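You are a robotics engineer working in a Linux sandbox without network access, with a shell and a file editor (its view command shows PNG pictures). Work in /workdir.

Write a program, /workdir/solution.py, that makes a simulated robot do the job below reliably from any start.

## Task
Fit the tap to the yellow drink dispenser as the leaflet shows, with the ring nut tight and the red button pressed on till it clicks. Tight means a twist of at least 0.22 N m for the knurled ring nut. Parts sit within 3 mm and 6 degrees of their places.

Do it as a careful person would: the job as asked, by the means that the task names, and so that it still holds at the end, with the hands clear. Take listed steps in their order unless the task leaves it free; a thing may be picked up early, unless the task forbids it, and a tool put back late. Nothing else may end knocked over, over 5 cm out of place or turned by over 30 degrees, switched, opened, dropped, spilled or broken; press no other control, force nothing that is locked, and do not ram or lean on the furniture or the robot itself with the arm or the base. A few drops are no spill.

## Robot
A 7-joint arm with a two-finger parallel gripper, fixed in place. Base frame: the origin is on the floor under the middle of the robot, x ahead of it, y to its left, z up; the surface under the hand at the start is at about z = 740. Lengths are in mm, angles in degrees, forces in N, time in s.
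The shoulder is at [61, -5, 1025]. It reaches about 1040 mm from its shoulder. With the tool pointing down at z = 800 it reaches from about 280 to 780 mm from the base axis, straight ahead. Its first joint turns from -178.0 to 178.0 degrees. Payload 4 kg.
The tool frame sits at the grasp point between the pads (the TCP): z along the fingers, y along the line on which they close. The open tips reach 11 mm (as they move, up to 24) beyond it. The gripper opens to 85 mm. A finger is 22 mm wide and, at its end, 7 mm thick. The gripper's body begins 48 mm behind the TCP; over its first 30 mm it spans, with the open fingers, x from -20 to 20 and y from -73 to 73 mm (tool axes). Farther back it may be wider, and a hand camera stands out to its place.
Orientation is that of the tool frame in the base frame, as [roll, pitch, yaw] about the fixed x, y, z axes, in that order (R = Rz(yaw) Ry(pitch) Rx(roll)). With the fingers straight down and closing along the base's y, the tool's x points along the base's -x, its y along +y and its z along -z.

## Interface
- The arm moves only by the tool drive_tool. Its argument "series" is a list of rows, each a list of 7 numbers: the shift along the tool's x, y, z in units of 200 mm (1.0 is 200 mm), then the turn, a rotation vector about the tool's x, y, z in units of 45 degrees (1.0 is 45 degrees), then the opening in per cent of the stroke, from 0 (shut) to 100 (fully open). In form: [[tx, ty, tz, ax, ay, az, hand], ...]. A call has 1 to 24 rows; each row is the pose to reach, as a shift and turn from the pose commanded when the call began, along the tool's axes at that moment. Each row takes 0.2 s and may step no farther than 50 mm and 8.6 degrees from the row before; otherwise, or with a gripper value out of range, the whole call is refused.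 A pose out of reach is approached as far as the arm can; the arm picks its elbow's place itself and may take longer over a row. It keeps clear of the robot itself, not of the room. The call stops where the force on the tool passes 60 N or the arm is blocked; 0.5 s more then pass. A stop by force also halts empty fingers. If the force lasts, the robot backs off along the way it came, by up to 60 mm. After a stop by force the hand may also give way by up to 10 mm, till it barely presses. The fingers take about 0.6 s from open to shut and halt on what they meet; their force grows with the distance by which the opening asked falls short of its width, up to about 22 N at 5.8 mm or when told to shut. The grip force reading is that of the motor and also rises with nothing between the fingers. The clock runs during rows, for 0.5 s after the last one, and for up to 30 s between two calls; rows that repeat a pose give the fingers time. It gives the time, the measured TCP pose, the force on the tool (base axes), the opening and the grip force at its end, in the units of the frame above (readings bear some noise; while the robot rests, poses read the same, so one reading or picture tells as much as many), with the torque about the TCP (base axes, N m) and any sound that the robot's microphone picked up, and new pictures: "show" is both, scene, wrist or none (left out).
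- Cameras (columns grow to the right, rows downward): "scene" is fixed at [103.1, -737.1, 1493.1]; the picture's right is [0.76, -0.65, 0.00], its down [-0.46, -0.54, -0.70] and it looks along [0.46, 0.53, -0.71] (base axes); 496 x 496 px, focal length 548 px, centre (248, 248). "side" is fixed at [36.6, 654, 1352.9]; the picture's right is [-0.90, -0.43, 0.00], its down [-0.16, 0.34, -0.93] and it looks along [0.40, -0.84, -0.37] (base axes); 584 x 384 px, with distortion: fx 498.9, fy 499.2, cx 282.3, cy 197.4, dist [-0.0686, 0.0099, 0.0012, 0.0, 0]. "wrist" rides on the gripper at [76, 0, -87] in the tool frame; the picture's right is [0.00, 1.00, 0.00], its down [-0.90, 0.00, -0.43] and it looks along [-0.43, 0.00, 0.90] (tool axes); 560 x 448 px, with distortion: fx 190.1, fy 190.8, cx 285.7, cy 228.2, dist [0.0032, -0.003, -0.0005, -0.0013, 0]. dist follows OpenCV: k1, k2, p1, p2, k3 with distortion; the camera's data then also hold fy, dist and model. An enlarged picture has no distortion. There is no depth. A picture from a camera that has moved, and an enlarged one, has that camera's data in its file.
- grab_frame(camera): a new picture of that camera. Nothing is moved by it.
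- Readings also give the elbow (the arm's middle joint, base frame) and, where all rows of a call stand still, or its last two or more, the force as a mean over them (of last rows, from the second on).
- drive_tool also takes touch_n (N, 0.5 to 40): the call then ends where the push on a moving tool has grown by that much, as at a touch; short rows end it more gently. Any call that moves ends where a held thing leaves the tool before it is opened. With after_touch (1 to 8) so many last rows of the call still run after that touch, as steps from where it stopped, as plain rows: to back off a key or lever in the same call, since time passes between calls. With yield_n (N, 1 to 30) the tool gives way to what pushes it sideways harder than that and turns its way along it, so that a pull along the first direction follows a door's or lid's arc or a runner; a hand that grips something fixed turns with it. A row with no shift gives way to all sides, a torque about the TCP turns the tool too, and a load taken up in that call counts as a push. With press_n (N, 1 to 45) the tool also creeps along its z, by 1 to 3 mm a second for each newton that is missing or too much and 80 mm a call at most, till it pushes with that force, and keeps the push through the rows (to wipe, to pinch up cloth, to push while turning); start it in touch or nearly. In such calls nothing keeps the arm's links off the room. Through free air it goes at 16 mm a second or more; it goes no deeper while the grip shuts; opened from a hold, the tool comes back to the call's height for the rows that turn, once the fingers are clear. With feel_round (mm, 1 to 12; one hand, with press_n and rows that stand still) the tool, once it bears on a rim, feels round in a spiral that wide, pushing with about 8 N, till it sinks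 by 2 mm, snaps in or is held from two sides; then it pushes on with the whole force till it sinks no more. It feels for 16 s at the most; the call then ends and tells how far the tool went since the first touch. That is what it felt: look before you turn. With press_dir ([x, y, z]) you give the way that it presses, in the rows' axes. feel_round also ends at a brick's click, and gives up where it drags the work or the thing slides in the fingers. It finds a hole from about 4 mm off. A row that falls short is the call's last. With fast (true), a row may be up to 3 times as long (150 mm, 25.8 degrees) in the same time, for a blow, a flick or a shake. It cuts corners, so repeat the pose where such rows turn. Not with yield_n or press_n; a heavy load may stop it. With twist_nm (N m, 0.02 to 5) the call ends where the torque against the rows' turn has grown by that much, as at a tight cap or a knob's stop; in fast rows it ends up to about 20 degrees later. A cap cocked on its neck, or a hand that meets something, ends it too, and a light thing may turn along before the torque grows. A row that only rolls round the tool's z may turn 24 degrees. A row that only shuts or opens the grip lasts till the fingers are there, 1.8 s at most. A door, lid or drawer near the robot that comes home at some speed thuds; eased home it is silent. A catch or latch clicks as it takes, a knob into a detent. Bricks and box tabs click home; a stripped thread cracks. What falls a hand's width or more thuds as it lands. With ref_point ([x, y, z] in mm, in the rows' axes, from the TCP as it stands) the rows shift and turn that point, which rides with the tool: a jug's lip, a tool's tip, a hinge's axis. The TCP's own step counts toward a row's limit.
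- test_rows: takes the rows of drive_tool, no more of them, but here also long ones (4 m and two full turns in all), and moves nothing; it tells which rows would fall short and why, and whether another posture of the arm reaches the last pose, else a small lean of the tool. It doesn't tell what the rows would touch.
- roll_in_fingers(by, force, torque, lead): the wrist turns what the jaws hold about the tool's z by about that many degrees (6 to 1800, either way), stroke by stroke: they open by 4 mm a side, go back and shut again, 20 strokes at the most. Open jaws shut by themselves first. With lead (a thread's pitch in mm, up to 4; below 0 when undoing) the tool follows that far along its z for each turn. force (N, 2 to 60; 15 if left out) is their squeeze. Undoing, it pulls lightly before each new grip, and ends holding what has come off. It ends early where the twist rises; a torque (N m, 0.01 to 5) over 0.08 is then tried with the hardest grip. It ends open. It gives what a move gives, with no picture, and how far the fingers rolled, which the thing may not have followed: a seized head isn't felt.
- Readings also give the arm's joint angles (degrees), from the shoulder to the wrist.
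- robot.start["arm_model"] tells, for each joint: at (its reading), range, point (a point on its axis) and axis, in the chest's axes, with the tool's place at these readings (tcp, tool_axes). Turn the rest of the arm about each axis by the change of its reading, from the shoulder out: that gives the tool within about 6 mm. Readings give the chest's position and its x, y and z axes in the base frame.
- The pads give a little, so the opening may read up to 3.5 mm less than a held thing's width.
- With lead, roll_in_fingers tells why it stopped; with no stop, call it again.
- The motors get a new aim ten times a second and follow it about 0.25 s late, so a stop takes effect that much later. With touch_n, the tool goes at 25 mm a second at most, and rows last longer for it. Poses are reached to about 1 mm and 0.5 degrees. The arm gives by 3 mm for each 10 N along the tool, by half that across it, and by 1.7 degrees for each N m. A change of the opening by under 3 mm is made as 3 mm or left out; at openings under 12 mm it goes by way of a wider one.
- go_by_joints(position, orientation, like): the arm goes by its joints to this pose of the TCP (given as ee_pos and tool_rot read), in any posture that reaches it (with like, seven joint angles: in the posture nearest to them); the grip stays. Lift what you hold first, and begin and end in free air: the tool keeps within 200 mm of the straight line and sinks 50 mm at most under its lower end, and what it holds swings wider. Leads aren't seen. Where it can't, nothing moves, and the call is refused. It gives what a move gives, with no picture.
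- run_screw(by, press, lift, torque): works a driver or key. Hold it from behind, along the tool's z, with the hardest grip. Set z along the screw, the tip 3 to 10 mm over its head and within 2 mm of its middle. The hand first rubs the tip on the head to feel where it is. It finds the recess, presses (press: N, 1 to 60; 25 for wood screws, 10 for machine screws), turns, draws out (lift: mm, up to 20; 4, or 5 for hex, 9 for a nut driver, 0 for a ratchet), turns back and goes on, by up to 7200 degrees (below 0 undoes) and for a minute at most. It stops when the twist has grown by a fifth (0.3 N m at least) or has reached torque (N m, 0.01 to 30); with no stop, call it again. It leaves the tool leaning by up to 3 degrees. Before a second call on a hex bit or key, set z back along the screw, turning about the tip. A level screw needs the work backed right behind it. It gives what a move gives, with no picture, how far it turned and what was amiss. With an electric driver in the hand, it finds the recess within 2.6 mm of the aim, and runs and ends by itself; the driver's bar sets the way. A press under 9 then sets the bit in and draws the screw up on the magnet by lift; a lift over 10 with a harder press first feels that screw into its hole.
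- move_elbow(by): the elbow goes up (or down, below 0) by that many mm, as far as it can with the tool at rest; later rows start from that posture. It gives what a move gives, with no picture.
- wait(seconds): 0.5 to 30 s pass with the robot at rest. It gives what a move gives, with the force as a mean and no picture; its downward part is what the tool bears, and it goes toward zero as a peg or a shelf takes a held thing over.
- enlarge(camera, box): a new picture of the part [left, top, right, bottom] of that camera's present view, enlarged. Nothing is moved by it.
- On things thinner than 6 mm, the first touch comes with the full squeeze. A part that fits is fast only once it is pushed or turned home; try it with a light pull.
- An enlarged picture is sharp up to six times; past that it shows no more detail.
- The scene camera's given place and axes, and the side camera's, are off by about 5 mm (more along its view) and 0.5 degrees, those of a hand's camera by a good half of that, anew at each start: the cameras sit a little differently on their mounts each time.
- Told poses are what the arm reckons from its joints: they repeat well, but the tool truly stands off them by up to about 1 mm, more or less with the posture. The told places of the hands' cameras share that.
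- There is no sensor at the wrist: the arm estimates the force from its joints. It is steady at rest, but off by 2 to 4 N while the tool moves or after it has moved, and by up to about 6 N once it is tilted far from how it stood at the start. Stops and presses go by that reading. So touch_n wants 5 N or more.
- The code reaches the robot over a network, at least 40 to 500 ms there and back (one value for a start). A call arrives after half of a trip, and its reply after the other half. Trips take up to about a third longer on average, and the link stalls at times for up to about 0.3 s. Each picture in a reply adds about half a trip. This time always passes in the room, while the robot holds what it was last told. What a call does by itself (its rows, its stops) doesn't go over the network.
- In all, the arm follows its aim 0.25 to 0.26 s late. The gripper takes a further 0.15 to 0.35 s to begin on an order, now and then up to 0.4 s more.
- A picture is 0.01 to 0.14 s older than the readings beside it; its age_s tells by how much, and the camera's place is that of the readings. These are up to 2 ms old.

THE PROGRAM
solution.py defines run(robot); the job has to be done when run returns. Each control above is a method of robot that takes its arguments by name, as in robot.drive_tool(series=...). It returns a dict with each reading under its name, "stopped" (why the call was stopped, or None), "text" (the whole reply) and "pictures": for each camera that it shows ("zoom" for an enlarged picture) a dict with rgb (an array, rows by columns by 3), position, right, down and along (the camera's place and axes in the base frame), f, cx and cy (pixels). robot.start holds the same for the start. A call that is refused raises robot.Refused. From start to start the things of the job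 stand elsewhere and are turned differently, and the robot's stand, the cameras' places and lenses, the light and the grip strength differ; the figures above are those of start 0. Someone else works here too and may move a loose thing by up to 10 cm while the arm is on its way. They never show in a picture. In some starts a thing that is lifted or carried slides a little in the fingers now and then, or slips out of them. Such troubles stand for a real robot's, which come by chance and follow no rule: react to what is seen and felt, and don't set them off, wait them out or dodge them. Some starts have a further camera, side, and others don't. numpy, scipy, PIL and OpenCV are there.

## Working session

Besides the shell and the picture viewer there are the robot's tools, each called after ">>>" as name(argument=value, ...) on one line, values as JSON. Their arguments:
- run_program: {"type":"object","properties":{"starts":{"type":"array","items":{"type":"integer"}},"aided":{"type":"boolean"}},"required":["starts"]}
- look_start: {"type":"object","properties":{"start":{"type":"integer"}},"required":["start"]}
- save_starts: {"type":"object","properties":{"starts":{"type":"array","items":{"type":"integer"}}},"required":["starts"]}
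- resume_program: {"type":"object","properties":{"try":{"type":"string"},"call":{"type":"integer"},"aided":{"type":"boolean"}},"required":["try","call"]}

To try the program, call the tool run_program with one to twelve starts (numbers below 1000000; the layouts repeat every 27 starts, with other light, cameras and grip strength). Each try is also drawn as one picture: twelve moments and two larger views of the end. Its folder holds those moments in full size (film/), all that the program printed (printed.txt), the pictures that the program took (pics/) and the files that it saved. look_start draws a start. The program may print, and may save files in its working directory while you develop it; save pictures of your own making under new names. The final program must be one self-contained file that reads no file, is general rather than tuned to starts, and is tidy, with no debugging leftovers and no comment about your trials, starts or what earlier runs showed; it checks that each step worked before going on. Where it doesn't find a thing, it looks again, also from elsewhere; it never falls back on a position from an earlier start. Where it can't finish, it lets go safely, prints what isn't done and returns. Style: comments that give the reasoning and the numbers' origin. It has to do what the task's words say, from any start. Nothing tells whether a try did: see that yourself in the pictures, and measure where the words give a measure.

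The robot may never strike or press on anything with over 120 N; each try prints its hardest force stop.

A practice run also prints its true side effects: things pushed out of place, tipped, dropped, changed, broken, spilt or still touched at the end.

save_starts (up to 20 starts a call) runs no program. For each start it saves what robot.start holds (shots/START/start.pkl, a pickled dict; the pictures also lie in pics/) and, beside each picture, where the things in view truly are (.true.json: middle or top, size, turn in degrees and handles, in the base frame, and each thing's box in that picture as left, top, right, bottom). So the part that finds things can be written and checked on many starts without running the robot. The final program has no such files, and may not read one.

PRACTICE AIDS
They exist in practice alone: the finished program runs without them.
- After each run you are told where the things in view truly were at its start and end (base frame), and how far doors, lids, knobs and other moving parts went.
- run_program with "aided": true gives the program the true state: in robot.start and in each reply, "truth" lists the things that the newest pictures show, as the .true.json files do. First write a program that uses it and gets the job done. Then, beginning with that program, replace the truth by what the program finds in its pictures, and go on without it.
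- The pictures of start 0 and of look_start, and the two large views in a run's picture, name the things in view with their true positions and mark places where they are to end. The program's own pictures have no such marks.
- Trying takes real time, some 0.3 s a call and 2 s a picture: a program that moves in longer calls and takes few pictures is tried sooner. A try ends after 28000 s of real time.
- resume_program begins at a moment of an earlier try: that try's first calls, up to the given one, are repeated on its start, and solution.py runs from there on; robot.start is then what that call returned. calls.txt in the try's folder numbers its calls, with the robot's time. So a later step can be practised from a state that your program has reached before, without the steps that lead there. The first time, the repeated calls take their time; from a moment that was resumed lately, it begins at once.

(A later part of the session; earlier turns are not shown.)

```bash
cd /workdir; awk '/fit_part ring nut/{f=1} f' runs/016_start0/trace.txt | grep -v "fit [0-9]* \(holder\|button\|stem\)" | cut -c1-170 | head -130
```

```text
  > fit_part ring nut #138
  > pick ring nut #138
  > choose_grasp ring nut #138
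  < choose_grasp (40, 0)
      #139 drive 15 328.9 [494.7, -559.0, 1028.1] [170.2, 0.3, 39.8] F [1.3, 2.8, -1.2] Tz 0.03 w 48.0 0.1 j7 96.8
      #140 drive 20 336.3 [494.5, -559.2, 869.6] [177.3, 0.3, 40.1] F [-1.0, 1.7, 0.1] Tz 0.13 w 48.0 0.0 j7 99.7
      #141 drive 7 339.2 [494.1, -559.0, 821.8] [180.0, 0.2, 40.0] F [-0.3, 2.0, 0.0] Tz 0.12 w 48.0 0.1 j7 98.7
    fit 47 nut 0.83 [ 495.6  -559.55  740.24] tilt 0.0 yaw 0.0
    fit 47 nut 0.66 [ 499.2  -556.6   748.24] tilt 0.0 yaw 0.0
    fit 47 nut 0.41 [ 498.73 -553.33  740.24] tilt 0.0 yaw 0.0
    fit 47 nut 0.44 [ 500.75 -551.14  748.24] tilt 0.0 yaw 0.0
    fit 48 nut 0.76 [ 495.68 -559.58  740.24] tilt 0.0 yaw 0.0
    fit 48 nut 0.46 [ 499.18 -556.9   748.24] tilt 0.0 yaw 0.0
    fit 48 nut 0.29 [ 500.34 -554.97  740.24] tilt 0.0 yaw 0.0
    fit 48 nut 0.26 [ 503.46 -553.1   748.24] tilt 0.0 yaw 0.0
    fit 48 nut 0.29 [ 500.35 -554.97  740.24] tilt 0.0 yaw 0.0
    fit 48 nut 0.26 [ 503.46 -553.1   748.24] tilt 0.0 yaw 0.0
  > choose_grasp ring nut #143
  < choose_grasp (40, 0)
      #144 drive 2 343.6 [495.2, -559.9, 779.1] [180.0, 0.2, 40.0] F [0.0, 0.3, -1.6] Tz 0.01 w 48.0 0.1 j7 99.2
      #145 drive 2 344.8 [495.2, -560.1, 779.1] [180.0, 0.2, 40.0] F [0.0, 0.6, -2.0] Tz 0.04 w 48.0 0.0 j7 99.2
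      #146 drive 2 346.0 [495.7, -560.5, 778.9] [-179.9, -0.3, 40.0] F [0.5, 0.0, -1.1] Tz 0.07 w 48.0 0.1 j7 99.3
      #147 drive 6 348.0 [495.5, -560.3, 765.6] [-179.9, -0.3, 40.0] F [0.4, 1.6, -0.8] Tz 0.27 w 48.0 0.0 j7 99.4
      #148 drive 2 350.3 [495.7, -561.0, 766.5] [180.0, 0.1, 40.0] F [0.5, 2.4, 0.4] Tz 0.14 w 35.5 21.6 j7 99.2
      #149 drive 3 351.8 [495.6, -560.6, 781.5] [180.0, 0.1, 40.0] F [0.7, 1.9, -2.0] Tz -0.03 w 35.5 21.6 j7 99.0
      #150 drive 7 354.0 [495.7, -560.5, 1027.8] [169.4, 0.2, 39.9] F [0.0, 2.1, 0.0] Tz 0.12 w 35.5 21.9 j7 97.6
  > inspect ring nut #150
    fit 49 nut 0.68 [ 497.75 -564.87 1000.99] tilt 10.6 yaw 0.5
  < inspect True [-1.03  0.07 27.45] axis [-0.01  0.   -1.  ] x [ 0.77  0.64 -0.01]
  < pick True
  > place ring nut #151
      #152 drive 13 358.2 [533.0, -219.1, 979.1] [179.9, 0.4, -27.3] F [0.5, 2.0, -0.3] Tz 0.11 w 35.5 21.7 j7 17.3
  > inspect ring nut #152
    fit 50 nut 0.74 [ 531.7  -218.38  952.23] tilt 0.4 yaw -67.3
  < inspect True [-0.98 -0.02 27.21] axis [-0.01  0.   -1.  ] x [ 0.77  0.64 -0.01]
  > measure_stub #154
    fit 51 stub 0.85 [ 586.9  -246.84  940.24] tilt 0.0 yaw -47.3
  < measure_stub True [ 586.9  -246.84  940.24] -47.3 
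      #155 drive 3 361.3 [588.2, -247.3, 971.8] [-180.0, 0.6, -27.3] F [-1.4, 1.8, -0.5] Tz 0.08 w 35.5 21.9 j7 15.3
      #156 drive 2 362.5 [588.0, -248.4, 973.1] [-180.0, 0.6, -27.3] F [-1.5, 1.6, 0.1] Tz -0.01 w 35.5 21.3 j7 15.3
      #157 drive 2 363.7 [588.9, -247.7, 973.2] [-180.0, 0.6, -27.2] F [-1.2, 1.6, 0.1] Tz 0.02 w 35.5 21.7 j7 15.2
      #158 drive 2 364.9 [588.8, -247.9, 973.0] [-179.8, 1.1, -27.3] F [-0.2, 0.8, -1.6] Tz 0.03 w 35.5 22.0 j7 15.1
  > inspect ring nut #158
    fit 52 nut 0.73 [ 587.23 -246.37  945.72] tilt 0.5 yaw -67.3
  < inspect True [-1.15  0.12 27.38] axis [-0.01  0.   -1.  ] x [ 0.77  0.64 -0.01]
      #160 drive 2 366.9 [587.8, -248.4, 970.4] [-180.0, 0.6, -27.3] F [-0.1, 1.4, -0.5] Tz -0.06 w 35.5 21.5 j7 15.4
      #161 drive 2 368.1 [587.8, -248.5, 970.3] [-180.0, 0.6, -27.3] F [-0.1, 1.4, -0.5] Tz -0.07 w 35.5 22.0 j7 15.4
      #162 drive 2 369.3 [588.6, -247.8, 970.4] [-180.0, 0.6, -27.3] F [-0.7, 1.9, -0.8] Tz -0.02 w 35.5 21.4 j7 15.3
      #163 drive 2 370.5 [588.5, -247.7, 971.1] [-180.0, 0.6, -27.3] F [-1.0, 1.9, -0.9] Tz -0.04 w 35.5 21.2 j7 15.3
      #164 drive 12 373.5 [588.5, -248.0, 945.5] [180.0, 0.6, -27.2] F [1.1, 2.9, 0.0] Tz 0.1 w 35.5 21.5 j7 16.0 stopped in row 11: the force on the tool changed by as m
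  < place True
  > let_go ring nut #164
      #165 drive 2 374.9 [588.5, -248.0, 945.6] [180.0, 0.6, -27.2] F [1.1, 2.9, -0.6] Tz 0.1 w 44.9 0.2 j7 16.0
  < let_go None
  > seated ring nut #165
      #166 drive 5 376.8 [588.2, -248.6, 995.3] [-180.0, 0.6, -27.3] F [0.0, 3.0, -1.2] Tz 0.01 w 44.9 0.1 j7 14.2
      #167 drive 2 378.4 [588.3, -248.5, 995.1] [-180.0, 0.6, -27.3] F [0.0, 3.0, -1.2] Tz 0.02 w 70.8 0.1 j7 14.2
      #169 drive 3 380.3 [525.7, -215.3, 995.6] [179.8, 0.8, -27.2] F [1.5, 1.9, -1.0] Tz 0.03 w 70.8 0.0 j7 15.6
  > measure_stub #170
    fit 54 stub 0.82 [ 586.97 -246.88  940.24] tilt 0.0 yaw -47.3
  < measure_stub True [ 586.97 -246.88  940.24] -47.3 
    fit 53 nut 0.77 [ 586.9  -246.89  918.45] tilt 0.0 yaw -47.3
  < seated True
  > tighten #170
      #171 drive 19 386.9 [589.0, -246.1, 948.0] [179.8, 0.3, 120.4] F [1.2, 4.0, 5.1] Tz 0.07 w 52.1 2.4 j7 148.6
  > measure_stub #172
    fit 55 stub 0.57 [ 587.   -246.81  940.24] tilt 0.0 yaw -47.3
  < measure_stub True [ 587.   -246.81  940.24] -47.3 
      #173 drive 2 389.1 [589.4, -245.9, 947.4] [179.8, 0.3, 120.5] F [0.5, 4.7, 4.6] Tz 0.09 w 52.1 2.2 j7 148.6
      #174 drive 2 390.3 [589.4, -246.0, 947.0] [179.8, 0.2, 120.0] F [2.6, 4.7, 6.1] Tz 0.08 w 52.8 3.6 j7 148.3
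      #175 drive 2 391.5 [589.3, -246.3, 945.5] [179.7, 0.2, 120.0] F [3.0, 5.4, 6.7] Tz -0.11 w 53.5 3.8 j7 148.3
      #176 drive 2 392.7 [589.2, -247.0, 945.1] [179.8, -0.3, 120.0] F [2.9, 6.5, 6.6] Tz -0.08 w 53.5 3.9 j7 148.5
      #177 drive 2 394.5 [588.6, -248.3, 945.4] [-179.9, -0.3, 119.9] F [1.3, 5.7, 7.5] Tz -0.03 w 47.5 12.9 j7 148.4
      #178 drive 2 395.7 [589.1, -247.8, 943.3] [-180.0, 0.0, 119.9] F [2.4, 5.6, 13.9] Tz 0.05 w 49.7 12.6 j7 148.3
      #179 drive 3 397.1 [588.2, -248.5, 940.5] [-179.7, 0.1, 104.1] F [4.6, 4.7, 10.9] Tz -0.02 w 52.1 11.6 j7 133.9
      #180 drive 3 398.5 [587.8, -249.3, 940.1] [-180.0, 0.1, 88.0] F [4.4, 3.6, 8.5] Tz 0.06 w 52.1 11.4 j7 119.6
      #181 drive 3 399.9 [587.9, -250.4, 939.6] [179.9, 0.3, 71.9] F [5.0, 1.1, 8.4] Tz -0.01 w 52.3 10.9 j7 104.9
      #182 drive 3 401.4 [588.7, -250.8, 939.1] [-179.9, 0.3, 56.2] F [5.7, 1.4, 7.9] Tz 0.12 w 52.3 10.9 j7 91.4
      #183 drive 3 402.8 [587.2, -252.4, 939.2] [179.8, 0.3, 40.0] F [3.5, -0.5, 7.0] Tz 0.03 w 52.3 11.3 j7 76.9
      #184 drive 3 404.2 [586.6, -253.7, 939.5] [179.7, 0.2, 24.1] F [4.6, -2.6, 7.8] Tz 0.17 w 52.1 11.3 j7 62.6
      #185 drive 3 405.6 [585.7, -254.7, 939.5] [179.5, 0.3, 7.7] F [2.1, -2.4, 8.7] Tz 0.17 w 52.1 11.2 j7 48.5
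      #186 drive 3 407.1 [584.6, -255.8, 939.3] [179.6, 0.1, -8.2] F [0.6, -3.5, 9.0] Tz 0.13 w 52.1 12.1 j7 34.1
      #187 drive 3 408.5 [583.8, -254.8, 939.3] [179.6, 0.2, -24.1] F [-1.7, -3.3, 7.3] Tz 0.13 w 52.1 11.7 j7 19.7
      #188 drive 3 409.9 [583.8, -254.6, 939.0] [179.4, 0.2, -40.3] F [-2.7, -3.1, 9.5] Tz 0.27 w 52.3 10.9 j7 5.4
      #189 drive 2 411.1 [583.3, -254.7, 938.9] [179.5, 0.1, -44.3] F [-3.8, -2.2, 8.9] Tz 0.18 w 52.3 11.1 j7 1.8
      #190 drive 2 412.4 [583.1, -254.7, 938.8] [179.5, 0.0, -48.2] F [-2.3, -1.8, 9.4] Tz 0.21 w 52.8 11.0 j7 -1.8
      #191 drive 2 413.6 [582.8, -254.5, 938.7] [179.6, 0.0, -52.4] F [-2.9, -2.2, 8.9] Tz 0.15 w 52.8 10.9 j7 -5.5
      #192 drive 2 414.9 [582.7, -254.2, 938.7] [179.7, 0.0, -56.3] F [-3.2, -1.4, 8.8] Tz 0.09 w 52.8 10.1 j7 -9.0
      #193 drive 3 416.3 [582.7, -252.9, 938.7] [179.3, -0.1, -72.2] F [-4.9, 1.3, 10.2] Tz 0.17 w 53.3 10.3 j7 -24.0
      #194 drive 3 417.7 [582.4, -252.2, 937.2] [179.4, -0.4, -88.4] F [-4.1, 0.1, 7.1] Tz 0.17 w 54.0 9.9 j7 -38.3
      #195 drive 3 419.1 [582.4, -253.4, 936.8] [179.2, -0.2, -104.3] F [-5.8, 0.1, 6.2] Tz 0.12 w 53.5 10.5 j7 -52.9
      #196 drive 3 420.5 [582.4, -251.2, 936.9] [179.5, -0.5, -120.3] F [-5.7, 2.5, 5.4] Tz 0.17 w 53.3 10.3 j7 -67.8
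      #197 drive 3 421.9 [583.1, -249.4, 936.7] [179.9, -0.5, -136.0] F [-5.5, 3.8, 5.6] Tz 0.09 w 53.3 10.7 j7 -82.0
      #198 drive 3 423.3 [584.1, -248.3, 937.0] [179.7, -0.5, -151.7] F [-3.6, 4.9, 6.5] Tz 0.07 w 53.3 11.0 j7 -96.9
      #199 drive 3 424.7 [585.0, -247.4, 936.6] [-179.9, -0.4, -167.7] F [-1.1, 6.0, 6.1] Tz 0.19 w 53.3 10.2 j7 -111.5
      #200 drive 2 425.9 [585.3, -247.2, 936.6] [180.0, -0.5, -172.0] F [-2.0, 6.3, 6.0] Tz 0.29 w 53.3 10.2 j7 -115.7
      #201 drive 2 427.1 [585.1, -247.5, 937.1] [179.8, -0.7, -172.0] F [1.2, 4.5, -0.5] Tz 0.31 w 53.3 11.3 j7 -115.9
      #202 drive 2 429.7 [585.4, -247.9, 940.3] [179.9, -0.6, -172.1] F [0.4, 5.0, 2.8] Tz 0.21 w 50.9 12.3 j7 -115.9
      #203 drive 20 434.5 [587.1, -249.3, 942.2] [-180.0, 0.2, -10.1] F [3.5, 2.6, 4.6] Tz 0.06 w 49.9 9.9 j7 32.1
      #204 drive 17 437.1 [586.2, -252.0, 946.8] [179.5, 0.0, 47.2] F [-2.5, 4.5, 2.3] Tz 0.06 w 46.1 7.0 j7 83.7 stopped in row 8: the held thing left the tool; the comm
  > measure_stub #205
    fit 56 stub 0.61 [ 588.42 -245.24  940.24] tilt 0.0 yaw -47.3
  < measure_stub True [ 588.42 -245.24  940.24] -47.0 
      #206 drive 10 440.8 [591.3, -247.1, 944.5] [179.8, 0.2, 119.9] F [1.2, -0.2, 3.9] Tz -0.05 w 52.8 1.7 j7 148.2
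      #207 drive 2 442.0 [590.3, -246.3, 944.4] [179.8, 0.2, 119.9] F [2.9, -0.2, 4.0] Tz -0.01 w 52.8 1.6 j7 148.2
      #208 drive 2 443.3 [589.8, -245.3, 943.5] [179.8, 0.1, 120.0] F [3.1, 1.4, 4.0] Tz 0.08 w 53.3 2.0 j7 148.1
      #209 drive 2 444.5 [589.0, -245.2, 943.8] [-179.9, 0.0, 119.9] F [3.7, 1.4, 4.6] Tz 0.02 w 53.3 1.7 j7 148.0
      #210 drive 2 446.5 [589.9, -244.7, 947.5] [179.9, 0.1, 120.2] F [0.8, 3.4, 10.9] Tz 0.04 w 44.9 12.5 j7 148.2
      #211 drive 2 447.7 [590.8, -244.3, 944.6] [180.0, 0.2, 120.2] F [1.7, 4.0, 14.7] Tz 0.02 w 48.0 13.1 j7 148.1
      #212 drive 3 449.1 [591.5, -243.7, 942.6] [179.8, 0.1, 104.3] F [3.5, 5.3, 11.2] Tz 0.19 w 49.9 12.1 j7 133.7
      #213 drive 2 450.4 [591.5, -243.7, 942.2] [179.8, 0.2, 100.0] F [5.6, 5.1, 9.3] Tz 0.15 w 50.9 12.2 j7 129.8
      #214 drive 3 451.8 [590.5, -245.4, 941.9] [-179.9, 0.1, 84.1] F [3.8, 3.0, 9.4] Tz 0.23 w 50.4 12.0 j7 115.4
      #215 drive 2 453.0 [590.9, -245.2, 941.6] [-180.0, 0.1, 80.2] F [3.7, 3.1, 10.1] Tz 0.07 w 50.9 11.7 j7 111.9
      #216 drive 3 454.4 [590.7, -246.5, 941.5] [179.9, 0.2, 64.1] F [2.8, 2.5, 11.7] Tz -0.02 w 50.4 11.7 j7 98.3
      #217 drive 3 455.8 [591.1, -247.9, 941.5] [179.9, -0.1, 48.1] F [4.4, 0.4, 9.7] Tz 0.11 w 50.9 11.8 j7 83.9
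      #218 drive 3 457.1 [589.9, -249.0, 941.5] [179.7, -0.1, 32.1] F [4.2, -1.6, 7.7] Tz 0.01 w 50.4 11.4 j7 69.5
      #219 drive 3 458.6 [589.1, -250.3, 941.3] [179.7, 0.1, 16.0] F [4.5, -3.1, 8.9] Tz 0.12 w 50.4 11.9 j7 54.9
      #220 drive 3 460.0 [588.4, -250.7, 941.7] [179.5, 0.1, -0.3] F [1.7, -2.8, 8.6] Tz 0.13 w 50.4 12.0 j7 40.8
      #221 drive 3 461.4 [587.2, -251.6, 941.4] [179.6, 0.1, -16.4] F [0.9, -2.8, 9.6] Tz 0.07 w 50.4 11.7 j7 26.2
      #222 drive 3 462.8 [586.4, -251.9, 941.4] [179.6, 0.2, -32.1] F [-1.4, -3.8, 9.9] Tz 0.13 w 50.4 11.9 j7 11.9
      #223 drive 3 464.2 [585.5, -251.8, 941.0] [179.4, 0.0, -48.3] F [-1.8, -2.9, 9.9] Tz 0.2 w 50.9 11.5 j7 -2.3
      #224 drive 2 465.4 [585.6, -251.3, 940.6] [179.7, -0.1, -52.1] F [-3.5, -1.2, 8.9] Tz 0.09 w 51.1 11.8 j7 -5.7
      #225 drive 3 466.8 [585.3, -249.8, 940.9] [179.7, 0.1, -68.1] F [-4.8, 0.5, 10.6] Tz 0.05 w 51.1 11.4 j7 -20.4
      #226 drive 3 468.2 [585.2, -250.2, 939.8] [179.5, 0.0, -84.2] F [-6.2, -0.8, 8.5] Tz 0.02 w 51.6 10.9 j7 -35.2
      #227 drive 3 469.6 [585.5, -249.0, 939.2] [179.8, -0.1, -100.3] F [-4.1, 0.5, 8.0] Tz 0.0 w 51.6 11.6 j7 -49.5
      #228 drive 3 471.0 [584.8, -247.5, 939.2] [179.9, 0.0, -116.1] F [-6.5, 1.4, 7.9] Tz 0.03 w 51.6 11.2 j7 -64.2
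      #229 drive 3 472.4 [585.5, -246.4, 939.3] [179.7, 0.0, -132.1] F [-4.8, 2.5, 8.6] Tz 0.09 w 51.6 11.4 j7 -78.7
      #230 drive 3 473.9 [586.4, -245.0, 939.2] [179.7, -0.2, -147.9] F [-3.3, 4.6, 7.4] Tz 0.09 w 51.6 11.7 j7 -93.7
      #231 drive 3 475.3 [587.2, -244.8, 939.2] [179.9, 0.0, -163.9] F [-1.9, 4.7, 6.6] Tz 0.05 w 51.6 11.3 j7 -108.7
      #232 drive 3 476.7 [588.3, -243.7, 939.1] [179.9, -0.3, -179.7] F [-1.5, 6.0, 8.0] Tz 0.05 w 51.6 11.8 j7 -123.4
```

```bash
cd /workdir && cat src/10_head.py src/20_shapes.py src/30_view.py
```

```text
"""Fit the tap to the drink dispenser, in the leaflet's order: seal, spout, ring nut, stem, button.

Every part is a turned shape of known size, so it is found and measured by matching its outline to the edges
in enlarged pictures of the hand camera: on the table, again in the fingers, and once more on the dispenser.
Lengths are in mm, angles in degrees, and a pose is a pair (place, 3x3 axes).
"""
from dataclasses import dataclass

import cv2
import numpy as np
from scipy.ndimage import map_coordinates, maximum_filter
from scipy.optimize import least_squares, minimize
from scipy.spatial.transform import Rotation

X, Y, Z = np.eye(3)


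class Trouble(Exception):
    """A step cannot be finished."""


def unit(v):
    return v / np.linalg.norm(v, axis=-1, keepdims=True)


def turn(vector):
    """The rotation by a rotation vector in degrees."""
    return Rotation.from_rotvec(vector, degrees=True).as_matrix()


def turn_from(a, b):
    """The rotation vector that takes the axes a to the axes b."""
    return Rotation.from_matrix(b @ a.T).as_rotvec(degrees=True)


def placed(pose, points):
    """Points given in a frame that stands at this pose."""
    return points @ pose[1].T + pose[0]


def joined(frame, pose):
    """A pose given in a frame, as seen from outside that frame."""
    return placed(frame, pose[0]), frame[1] @ pose[1]


def inverse(pose):
    return -pose[0] @ pose[1], pose[1].T


def raised(pose, height):
    return pose[0] + Z * height, pose[1]


def wrap(angle):
    return (angle + 180) % 360 - 180


def heading(v):
    return np.degrees(np.arctan2(v[1], v[0]))


def level(angle):
    """The level unit vector with this heading."""
    return turn(Z * angle) @ X


def between(a, b):
    return np.degrees(np.arccos(np.clip(unit(a) @ unit(b), -1, 1)))


def swing(a, b):
    """The shortest rotation vector that takes direction a to direction b."""
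    axis = np.cross(a, b)
    return axis / (np.linalg.norm(axis) + 1e-12) * between(a, b)


# ---------------------------------------------------------------------------------------------------- shapes

class Lathe:
    """A turned solid, from the corners (radius, height) of its section, set at a pose in a shape's frame."""
    CELL = 0.1

    def __init__(self, corners, place=(0, 0, 0), axes=np.eye(3), blunt=()):
        self.corners = np.array(corners, float)
        self.place, self.axes = np.array(place, float), axes
        self.blunt = blunt  # corners that show no edge
        self.low = np.array([0, self.corners[:, 1].min() - 1])
        cells = np.round((self.corners - self.low) / self.CELL).astype(np.int32)
        section = np.zeros(cells.max(0)[::-1] + 10, np.uint8)
        cv2.fillPoly(section, [cells], 1)
        # Shrunk a little, so that a point on the surface is not hidden by that same surface.
        self.section = cv2.erode(section, np.ones((5, 5), np.uint8)) > 0

    def moved(self, height):
        return Lathe(self.corners, self.place + Z * height, self.axes, self.blunt)

    def holds(self, points):
        q = (points - self.place) @ self.axes
        rows, columns = self.section.shape
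        r = np.minimum(np.hypot(q[..., 0], q[..., 1]) / self.CELL + 0.5, columns - 1).astype(int)
        h = np.clip((q[..., 2] - self.low[1]) / self.CELL + 0.5, 0, rows - 1).astype(int)
        return self.section[h, r]

    @staticmethod
    def circle(r, h, gap):
        a = np.linspace(0, 2 * np.pi, max(12, int(2 * np.pi * r / gap)), endpoint=False)
        return np.c_[r * np.cos(a), r * np.sin(a), h + 0 * a], np.c_[-np.sin(a), np.cos(a), 0 * a]

    def sides(self):
        return zip(self.corners, np.roll(self.corners, -1, axis=0))

    def edges(self, eye, gap):
        """Points on the rims and on the walls' contours as seen from eye, with the direction of their line."""
        eye = (eye - self.place) @ self.axes
        lines = [self.circle(r, h, gap) for k, (r, h) in enumerate(self.corners) if r > 0 and k not in self.blunt]
        for (r0, h0), (r1, h1) in self.sides():
            if r0 == r1 and h1 > h0 + 2 and np.hypot(*eye[:2]) > r0 > 0:
                h = np.arange(h0 + gap / 2, h1, gap)
                for side in (-1, 1):
                    a = np.arctan2(eye[1], eye[0]) + side * np.arccos(r0 / np.hypot(*eye[:2]))
                    lines.append((np.c_[r0 * np.cos(a) + 0 * h, r0 * np.sin(a) + 0 * h, h], np.tile(Z, (len(h), 1))))
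        points, directions = (np.vstack(part) for part in zip(*lines))
        return points @ self.axes.T + self.place, directions @ self.axes.T

    def skin(self, gap):
        """Points spread over the surface, with their outward normals."""
        rings = []
        for a, b in self.sides():
            count, (dr, dh) = int(np.linalg.norm(b - a) / gap + 0.5), unit(b - a)
            for k in range(count if a[0] + b[0] > 0 else 0):
                points, tangents = self.circle(*(a + (b - a) * (k + 0.5) / count), gap)
                rings.append((points, np.cross(tangents, Z) * dh - Z * dr))
        points, normals = (np.vstack(part) for part in zip(*rings))
        return points @ self.axes.T + self.place, normals @ self.axes.T


class Shape:
    """One or more turned solids. Its z is the axis, with z = 0 at its underside."""
    RAY = np.geomspace(0.3, 90, 70)  # distances at which a line of sight is tried

    def __init__(self, *solids, hidden_by=()):
        self.solids, self.hidden_by = solids, tuple(hidden_by)
        self.points, self.normals = (np.vstack(part) for part in zip(*(s.skin(2.0) for s in solids)))
        self.middle = (self.points.min(0) + self.points.max(0)) / 2

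    def visible(self, points, eye):
        rays = points[:, None] + unit(eye - points)[:, None] * self.RAY[:, None]
        return ~np.any([s.holds(rays).any(1) for s in self.solids + self.hidden_by], axis=0)

    def outline(self, pose, view, gap):
        """The edge points that this view sees, with their directions, in the shape's own frame."""
        eye = np.linalg.solve(pose[1], view.eye - pose[0])
        points, directions = (np.vstack(part) for part in zip(*(s.edges(eye, gap) for s in self.solids)))
        keep = self.visible(points, eye) & view.sees(placed(pose, points))
        return points[keep], directions[keep]

    def colour(self, pose, view):
        """The median colour of the surfaces that face the camera."""
        eye = np.linalg.solve(pose[1], view.eye - pose[0])
        points = self.points[self.normals @ unit(eye) > 0.6]
        points = placed(pose, points[self.visible(points, eye)])
        points = points[view.sees(points)]
        return np.median(view.sample(view.rgb, points), axis=0) + 1 if len(points) else np.ones(3)


def ring(inner, outer, height, bevel=0.8):
    """A ring with bevelled edges. Of the lower bevels only the ends of the walls can be seen."""
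    return Lathe([(inner + bevel, 0), (outer - bevel, 0), (outer, bevel), (outer, height - bevel),
                  (outer - bevel, height), (inner + bevel, height), (inner, height - bevel), (inner, bevel)])


# All sizes were measured on the parts, in enlarged pictures from several sides.
SEAL = Shape(ring(10.6, 18, 8))
SPOUT = Shape(ring(10.6, 17, 20),
              Lathe([(4.5, 16), (6.5, 16), (6.5, 44.3), (5.8, 45), (4.5, 45)], (0, 0, 10), turn(Y * 90), blunt=(0, 1)))
# The nut's 12 knurls reach out to 18 mm; between them no round edge shows.
NUT = Shape(Lathe([(11.4, 0), (16.5, 0), (17.3, 1), (17.3, 13), (16.5, 14), (11.4, 14), (10.55, 13.1), (10.55, 0.9)],
                  blunt=(2, 3)))
STEM = Shape(Lathe([(0, 0), (4, 0), (4.8, 0.8), (4.8, 7), (4.5, 7.3), (4.5, 30), (7.5, 30), (7.5, 38.8), (6.6, 40),
                    (0, 40)], blunt=(4, 5)))
BUTTON = Shape(Lathe([(9.5, 0), (13.5, 0), (13.5, 17), (13.2, 17.3), (13.2, 21.3), (8, 22.7), (0, 23), (0, 18),
                      (9.5, 18)], blunt=(3, 5, 8)))
HOLDER = Shape(ring(5.6, 13, 16))  # the wooden socket on the parts board
# The dispenser's threaded stub, with z = 0 at its top. The dispenser's own top is 56 below.
STUB = Shape(Lathe([(5.55, -56), (22.5, -56), (21.1, -53), (10.2, -53), (10.2, -17.6), (8.55, -16.4), (8.55, -0.8),
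                    (7.9, 0), (6.75, 0), (5.55, -1.2)], blunt=(0,)))
# The dispenser, from the top of its stub, with x toward the ribs that take the spout's nozzle.
DECK, FLOOR = -56, -200  # its upper face, and the table
BAND = (-145, -32)  # the yellow band's ends
DISPENSER = np.array([[(-172, -72, FLOOR), (52, 72, DECK)],  # body
                      [(-224, -58, FLOOR), (-172, 58, DECK - 22)],  # cap and handle
                      [(23, 8, DECK), (35, 14, -32)], [(23, -14, DECK), (35, -8, -32)]])  # ribs
BOARD = 8  # the parts board's thickness


@dataclass(eq=False)
class Part:
    name: str
    shape: Shape
    tints: str
    width: float  # across the grip
    hold: float = 0  # the fingertips' height over its underside when it is held
    seat: float = 0  # its underside's height from the stub's top when it is home
    squeeze: float = 0  # the opening that is asked to hold it
    core: Shape = None  # its round body, if that isn't all of it

    def __post_init__(self):
        self.core = self.core or self.shape


# The seal is held lightly: a full grip flattens it to 25 mm, and then it won't pass the thread.
SEAL_PART = Part('seal', SEAL, 'black', 36, hold=1.2, seat=-53, squeeze=31.5)
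SPOUT_PART = Part('spout', SPOUT, 'blue', 34, hold=5, seat=-45, core=Shape(SPOUT.solids[0]))
NUT_PART = Part('ring nut', NUT, 'plain', 36, hold=3.5, seat=-25)
STEM_PART = Part('valve stem', STEM, 'plain or black', 15, hold=32.5, seat=-30)
BUTTON_PART = Part('button', BUTTON, 'red', 27, hold=8.5, seat=-8)
PARTS = SEAL_PART, SPOUT_PART, NUT_PART, STEM_PART, BUTTON_PART
HOLDER_PART = Part('holder', HOLDER, 'wood', 26)


# ---------------------------------------------------------------------------------------------------- pictures

class View:
    """A picture with its camera. mount is the camera's error: a shift and a turn along its own axes."""

    def __init__(self, picture, mount=np.zeros(6), blockers=()):
        self.rgb = picture['rgb'].astype(np.float32)
        self.size = np.array(self.rgb.shape[1::-1])
        self.focal = np.array([picture['f'], picture.get('fy', picture['f'])])
        self.centre = np.array([picture['cx'], picture['cy']])
        axes = np.array([picture['right'], picture['down'], picture['along']]).T
        self.told = np.array(picture['position']), Rotation.from_matrix(axes).as_matrix()
        self.remount(mount)
        self.fields = {}
        self.free = np.ones(self.rgb.shape[:2], np.uint8)
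        for corners in blockers:  # convex bodies in front of everything else: the fingers
            cv2.fillConvexPoly(self.free, cv2.convexHull(self.project(corners).astype(np.int32)), 0)

    def remount(self, mount):
        place, axes = self.told
        self.eye, self.axes = place + axes @ mount[:3], axes @ turn(mount[3:])

    def project(self, points):
        v = (points - self.eye) @ self.axes
        return self.centre + self.focal * v[..., :2] / np.maximum(v[..., 2:], 1)

    def at_height(self, pixels, z):
        """Where the rays through these pixels come down to the height z."""
        pixels = np.asarray(pixels, float)
        rays = np.concatenate([(pixels - self.centre) / self.focal, np.ones_like(pixels[..., :1])], -1) @ self.axes.T
        return self.eye + rays * (z - self.eye[2]) / np.minimum(rays[..., 2:], -0.05)

    def scale(self, point):
        """Pixels for each mm at this point."""
        return self.focal[0] / max((point - self.eye) @ self.axes[:, 2], 20)

    def sees(self, points):
        pixels = self.project(points)
        inside = np.all((pixels > 2) & (pixels < self.size - 3), axis=-1)
        u, v = np.clip(pixels, 0, self.size - 1).astype(int).T
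        return inside & (self.free[v, u] > 0)

    def sample(self, image, points):
        u, v = np.clip(self.project(points) + 0.5, 0, self.size - 1).astype(int).T
        return image[v, u]

    def field(self, blur, sharp=False):
        """Each pixel's edge as a vector at twice the gradient's angle, so that either polarity counts alike
        and clutter averages to nothing. Its length saturates at 1, or, if sharp, peaks on the very edge."""
        key = round(blur, 1), sharp
        if key not in self.fields:
            # The logarithm makes an edge count by its contrast, in shade as in light.
            image = cv2.GaussianBlur(np.log(self.rgb + 20), (0, 0), key[0])
            gx, gy = (cv2.Scharr(image, -1, *d) * (key[0] + 0.7) / 32 for d in ((1, 0), (0, 1)))
            xx, yy, xy = (gx * gx).mean(2), (gy * gy).mean(2), (gx * gy).mean(2)
            power = xx + yy
            floor = 3 * np.median(power) + 0.012 ** 2  # well above this camera's grain
            divisor = (power + floor) ** (0.75 if sharp else 1)
            self.fields[key] = np.dstack([(xx - yy) / divisor, 2 * xy / divisor]).astype(np.float32)
        return self.fields[key]

    def normals(self, points, directions):
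        """The pixels of edge points, and the field that an edge through each of them would have."""
        pixels = self.project(points)
        tx, ty = (self.project(points + 0.1 * directions) - pixels).T
        return pixels, np.c_[ty * ty - tx * tx, -2 * tx * ty] / (tx * tx + ty * ty + 1e-9)[:, None]

    def agreement(self, outline, pose, blur, sharp=False):
        """How well an outline at this pose lies on edges: 1 at best, 0 by chance."""
        if len(outline[0]) < 10:
            return 0.0
        pixels, wanted = self.normals(placed(pose, outline[0]), outline[1] @ pose[1].T)
        field = self.field(blur, sharp)
        return sum(map_coordinates(field[..., k], pixels.T[::-1], order=1) @ wanted[:, k] for k in (0, 1)) / len(pixels)


def sweep(view, shape, axes, z, near=None, within=np.inf, count=5):
    """The best (score, place) of a shape that stands with these axes at the height z, anywhere in the view."""
    width, height = view.size
    tile = 140  # pixels; within a tile the shape looks much the same
    scores = np.full((height, width), -1, np.float32)
    pixels = np.dstack(np.meshgrid(np.arange(width), np.arange(height)))
    lift = axes @ shape.middle
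    places = view.at_height(pixels, z + lift[2]) - lift
    allowed = np.linalg.norm(places[..., :2] - (0 if near is None else near[:2]), axis=-1) <= within
    for top in range(0, height, tile):
        for left in range(0, width, tile):
            rows, columns = np.nonzero(allowed[top:top + tile, left:left + tile])
            if not len(rows):
                continue
            low = np.array([left + columns.min(), top + rows.min()])
            high = np.array([left + columns.max(), top + rows.max()]) + 1
            middle = (low + high) // 2
            place = places[middle[1], middle[0]]
            scale = view.scale(place)
            eye = np.linalg.solve(axes, view.eye - place)
            points, directions = (np.vstack(p) for p in zip(*(s.edges(eye, 1.5) for s in shape.solids)))
            keep = shape.visible(points, eye)
            at, wanted = view.normals(points[keep] @ axes.T + place, directions[keep] @ axes.T)
            at = np.round(at - middle).astype(int)
            reach = np.abs(at).max()
            if scale < 0.5 or reach > width:
                continue
            kernel = np.zeros((2 * reach + 1, 2 * reach + 1, 2), np.float32)
            np.add.at(kernel, (at[:, 1] + reach, at[:, 0] + reach), wanted / len(at))
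            field = view.field(max(0.7, round(0.3 * view.scale(places[height // 2, width // 2]), 1)))
            field = np.pad(field * view.free[..., None], ((reach, reach), (reach, reach), (0, 0)))
            scores[low[1]:high[1], low[0]:high[0]] = cv2.matchTemplate(
                field[low[1]:high[1] + 2 * reach, low[0]:high[0] + 2 * reach], kernel, cv2.TM_CCORR)
    scores[~allowed] = -1
    peaks = np.argwhere((scores == maximum_filter(scores, 15)) & (scores > 0))
    peaks = sorted(peaks, key=lambda p: -scores[p[0], p[1]])[:count]
    return [(float(scores[v, u]), places[v, u]) for v, u in peaks]


def fit(views, shape, pose, shifts, turns=(), blurs=(0.6, 0.3, 0.13)):
    """Move a pose till the shape's outline lies on the edges, from coarse to fine; gives (score, pose).

    shifts and turns are the ways in which it may move (vectors in mm, rotation vectors in degrees), each as
    long as it takes to move the outline by about 1 mm. blurs are in mm."""
    ways = np.array([np.r_[s, 0, 0, 0] for s in shifts] + [np.r_[0, 0, 0, t] for t in turns])

    def moved(amounts):
        change = amounts @ ways
        axes = turn(change[3:]) @ pose[1] if len(turns) else pose[1]
        return pose[0] + (pose[1] - axes) @ shape.middle + change[:3], axes

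    for blur in blurs:
        seen = [(v, shape.outline(pose, v, 1.0), max(0.7, blur * v.scale(pose[0]))) for v in views]
        simplex = np.vstack([np.zeros(len(ways)), np.eye(len(ways)) * blur])
        best = minimize(lambda a: -sum(v.agreement(outline, moved(a), b, True) for v, outline, b in seen), simplex[0],
                        method='Nelder-Mead', options=dict(initial_simplex=simplex, xatol=0.01, fatol=1, maxfev=400))
        pose = moved(best.x)
    return float(np.mean([v.agreement(outline, pose, b) for v, outline, b in seen])), pose


def free_shifts(view, point):
    """Shifts across the line of sight and along it; the latter shows only in the size, so it is longer."""
    ray = unit(point - view.eye)
    across = unit(np.cross(ray, view.axes[:, 1]))
    return across, np.cross(ray, across), 6 * ray
```

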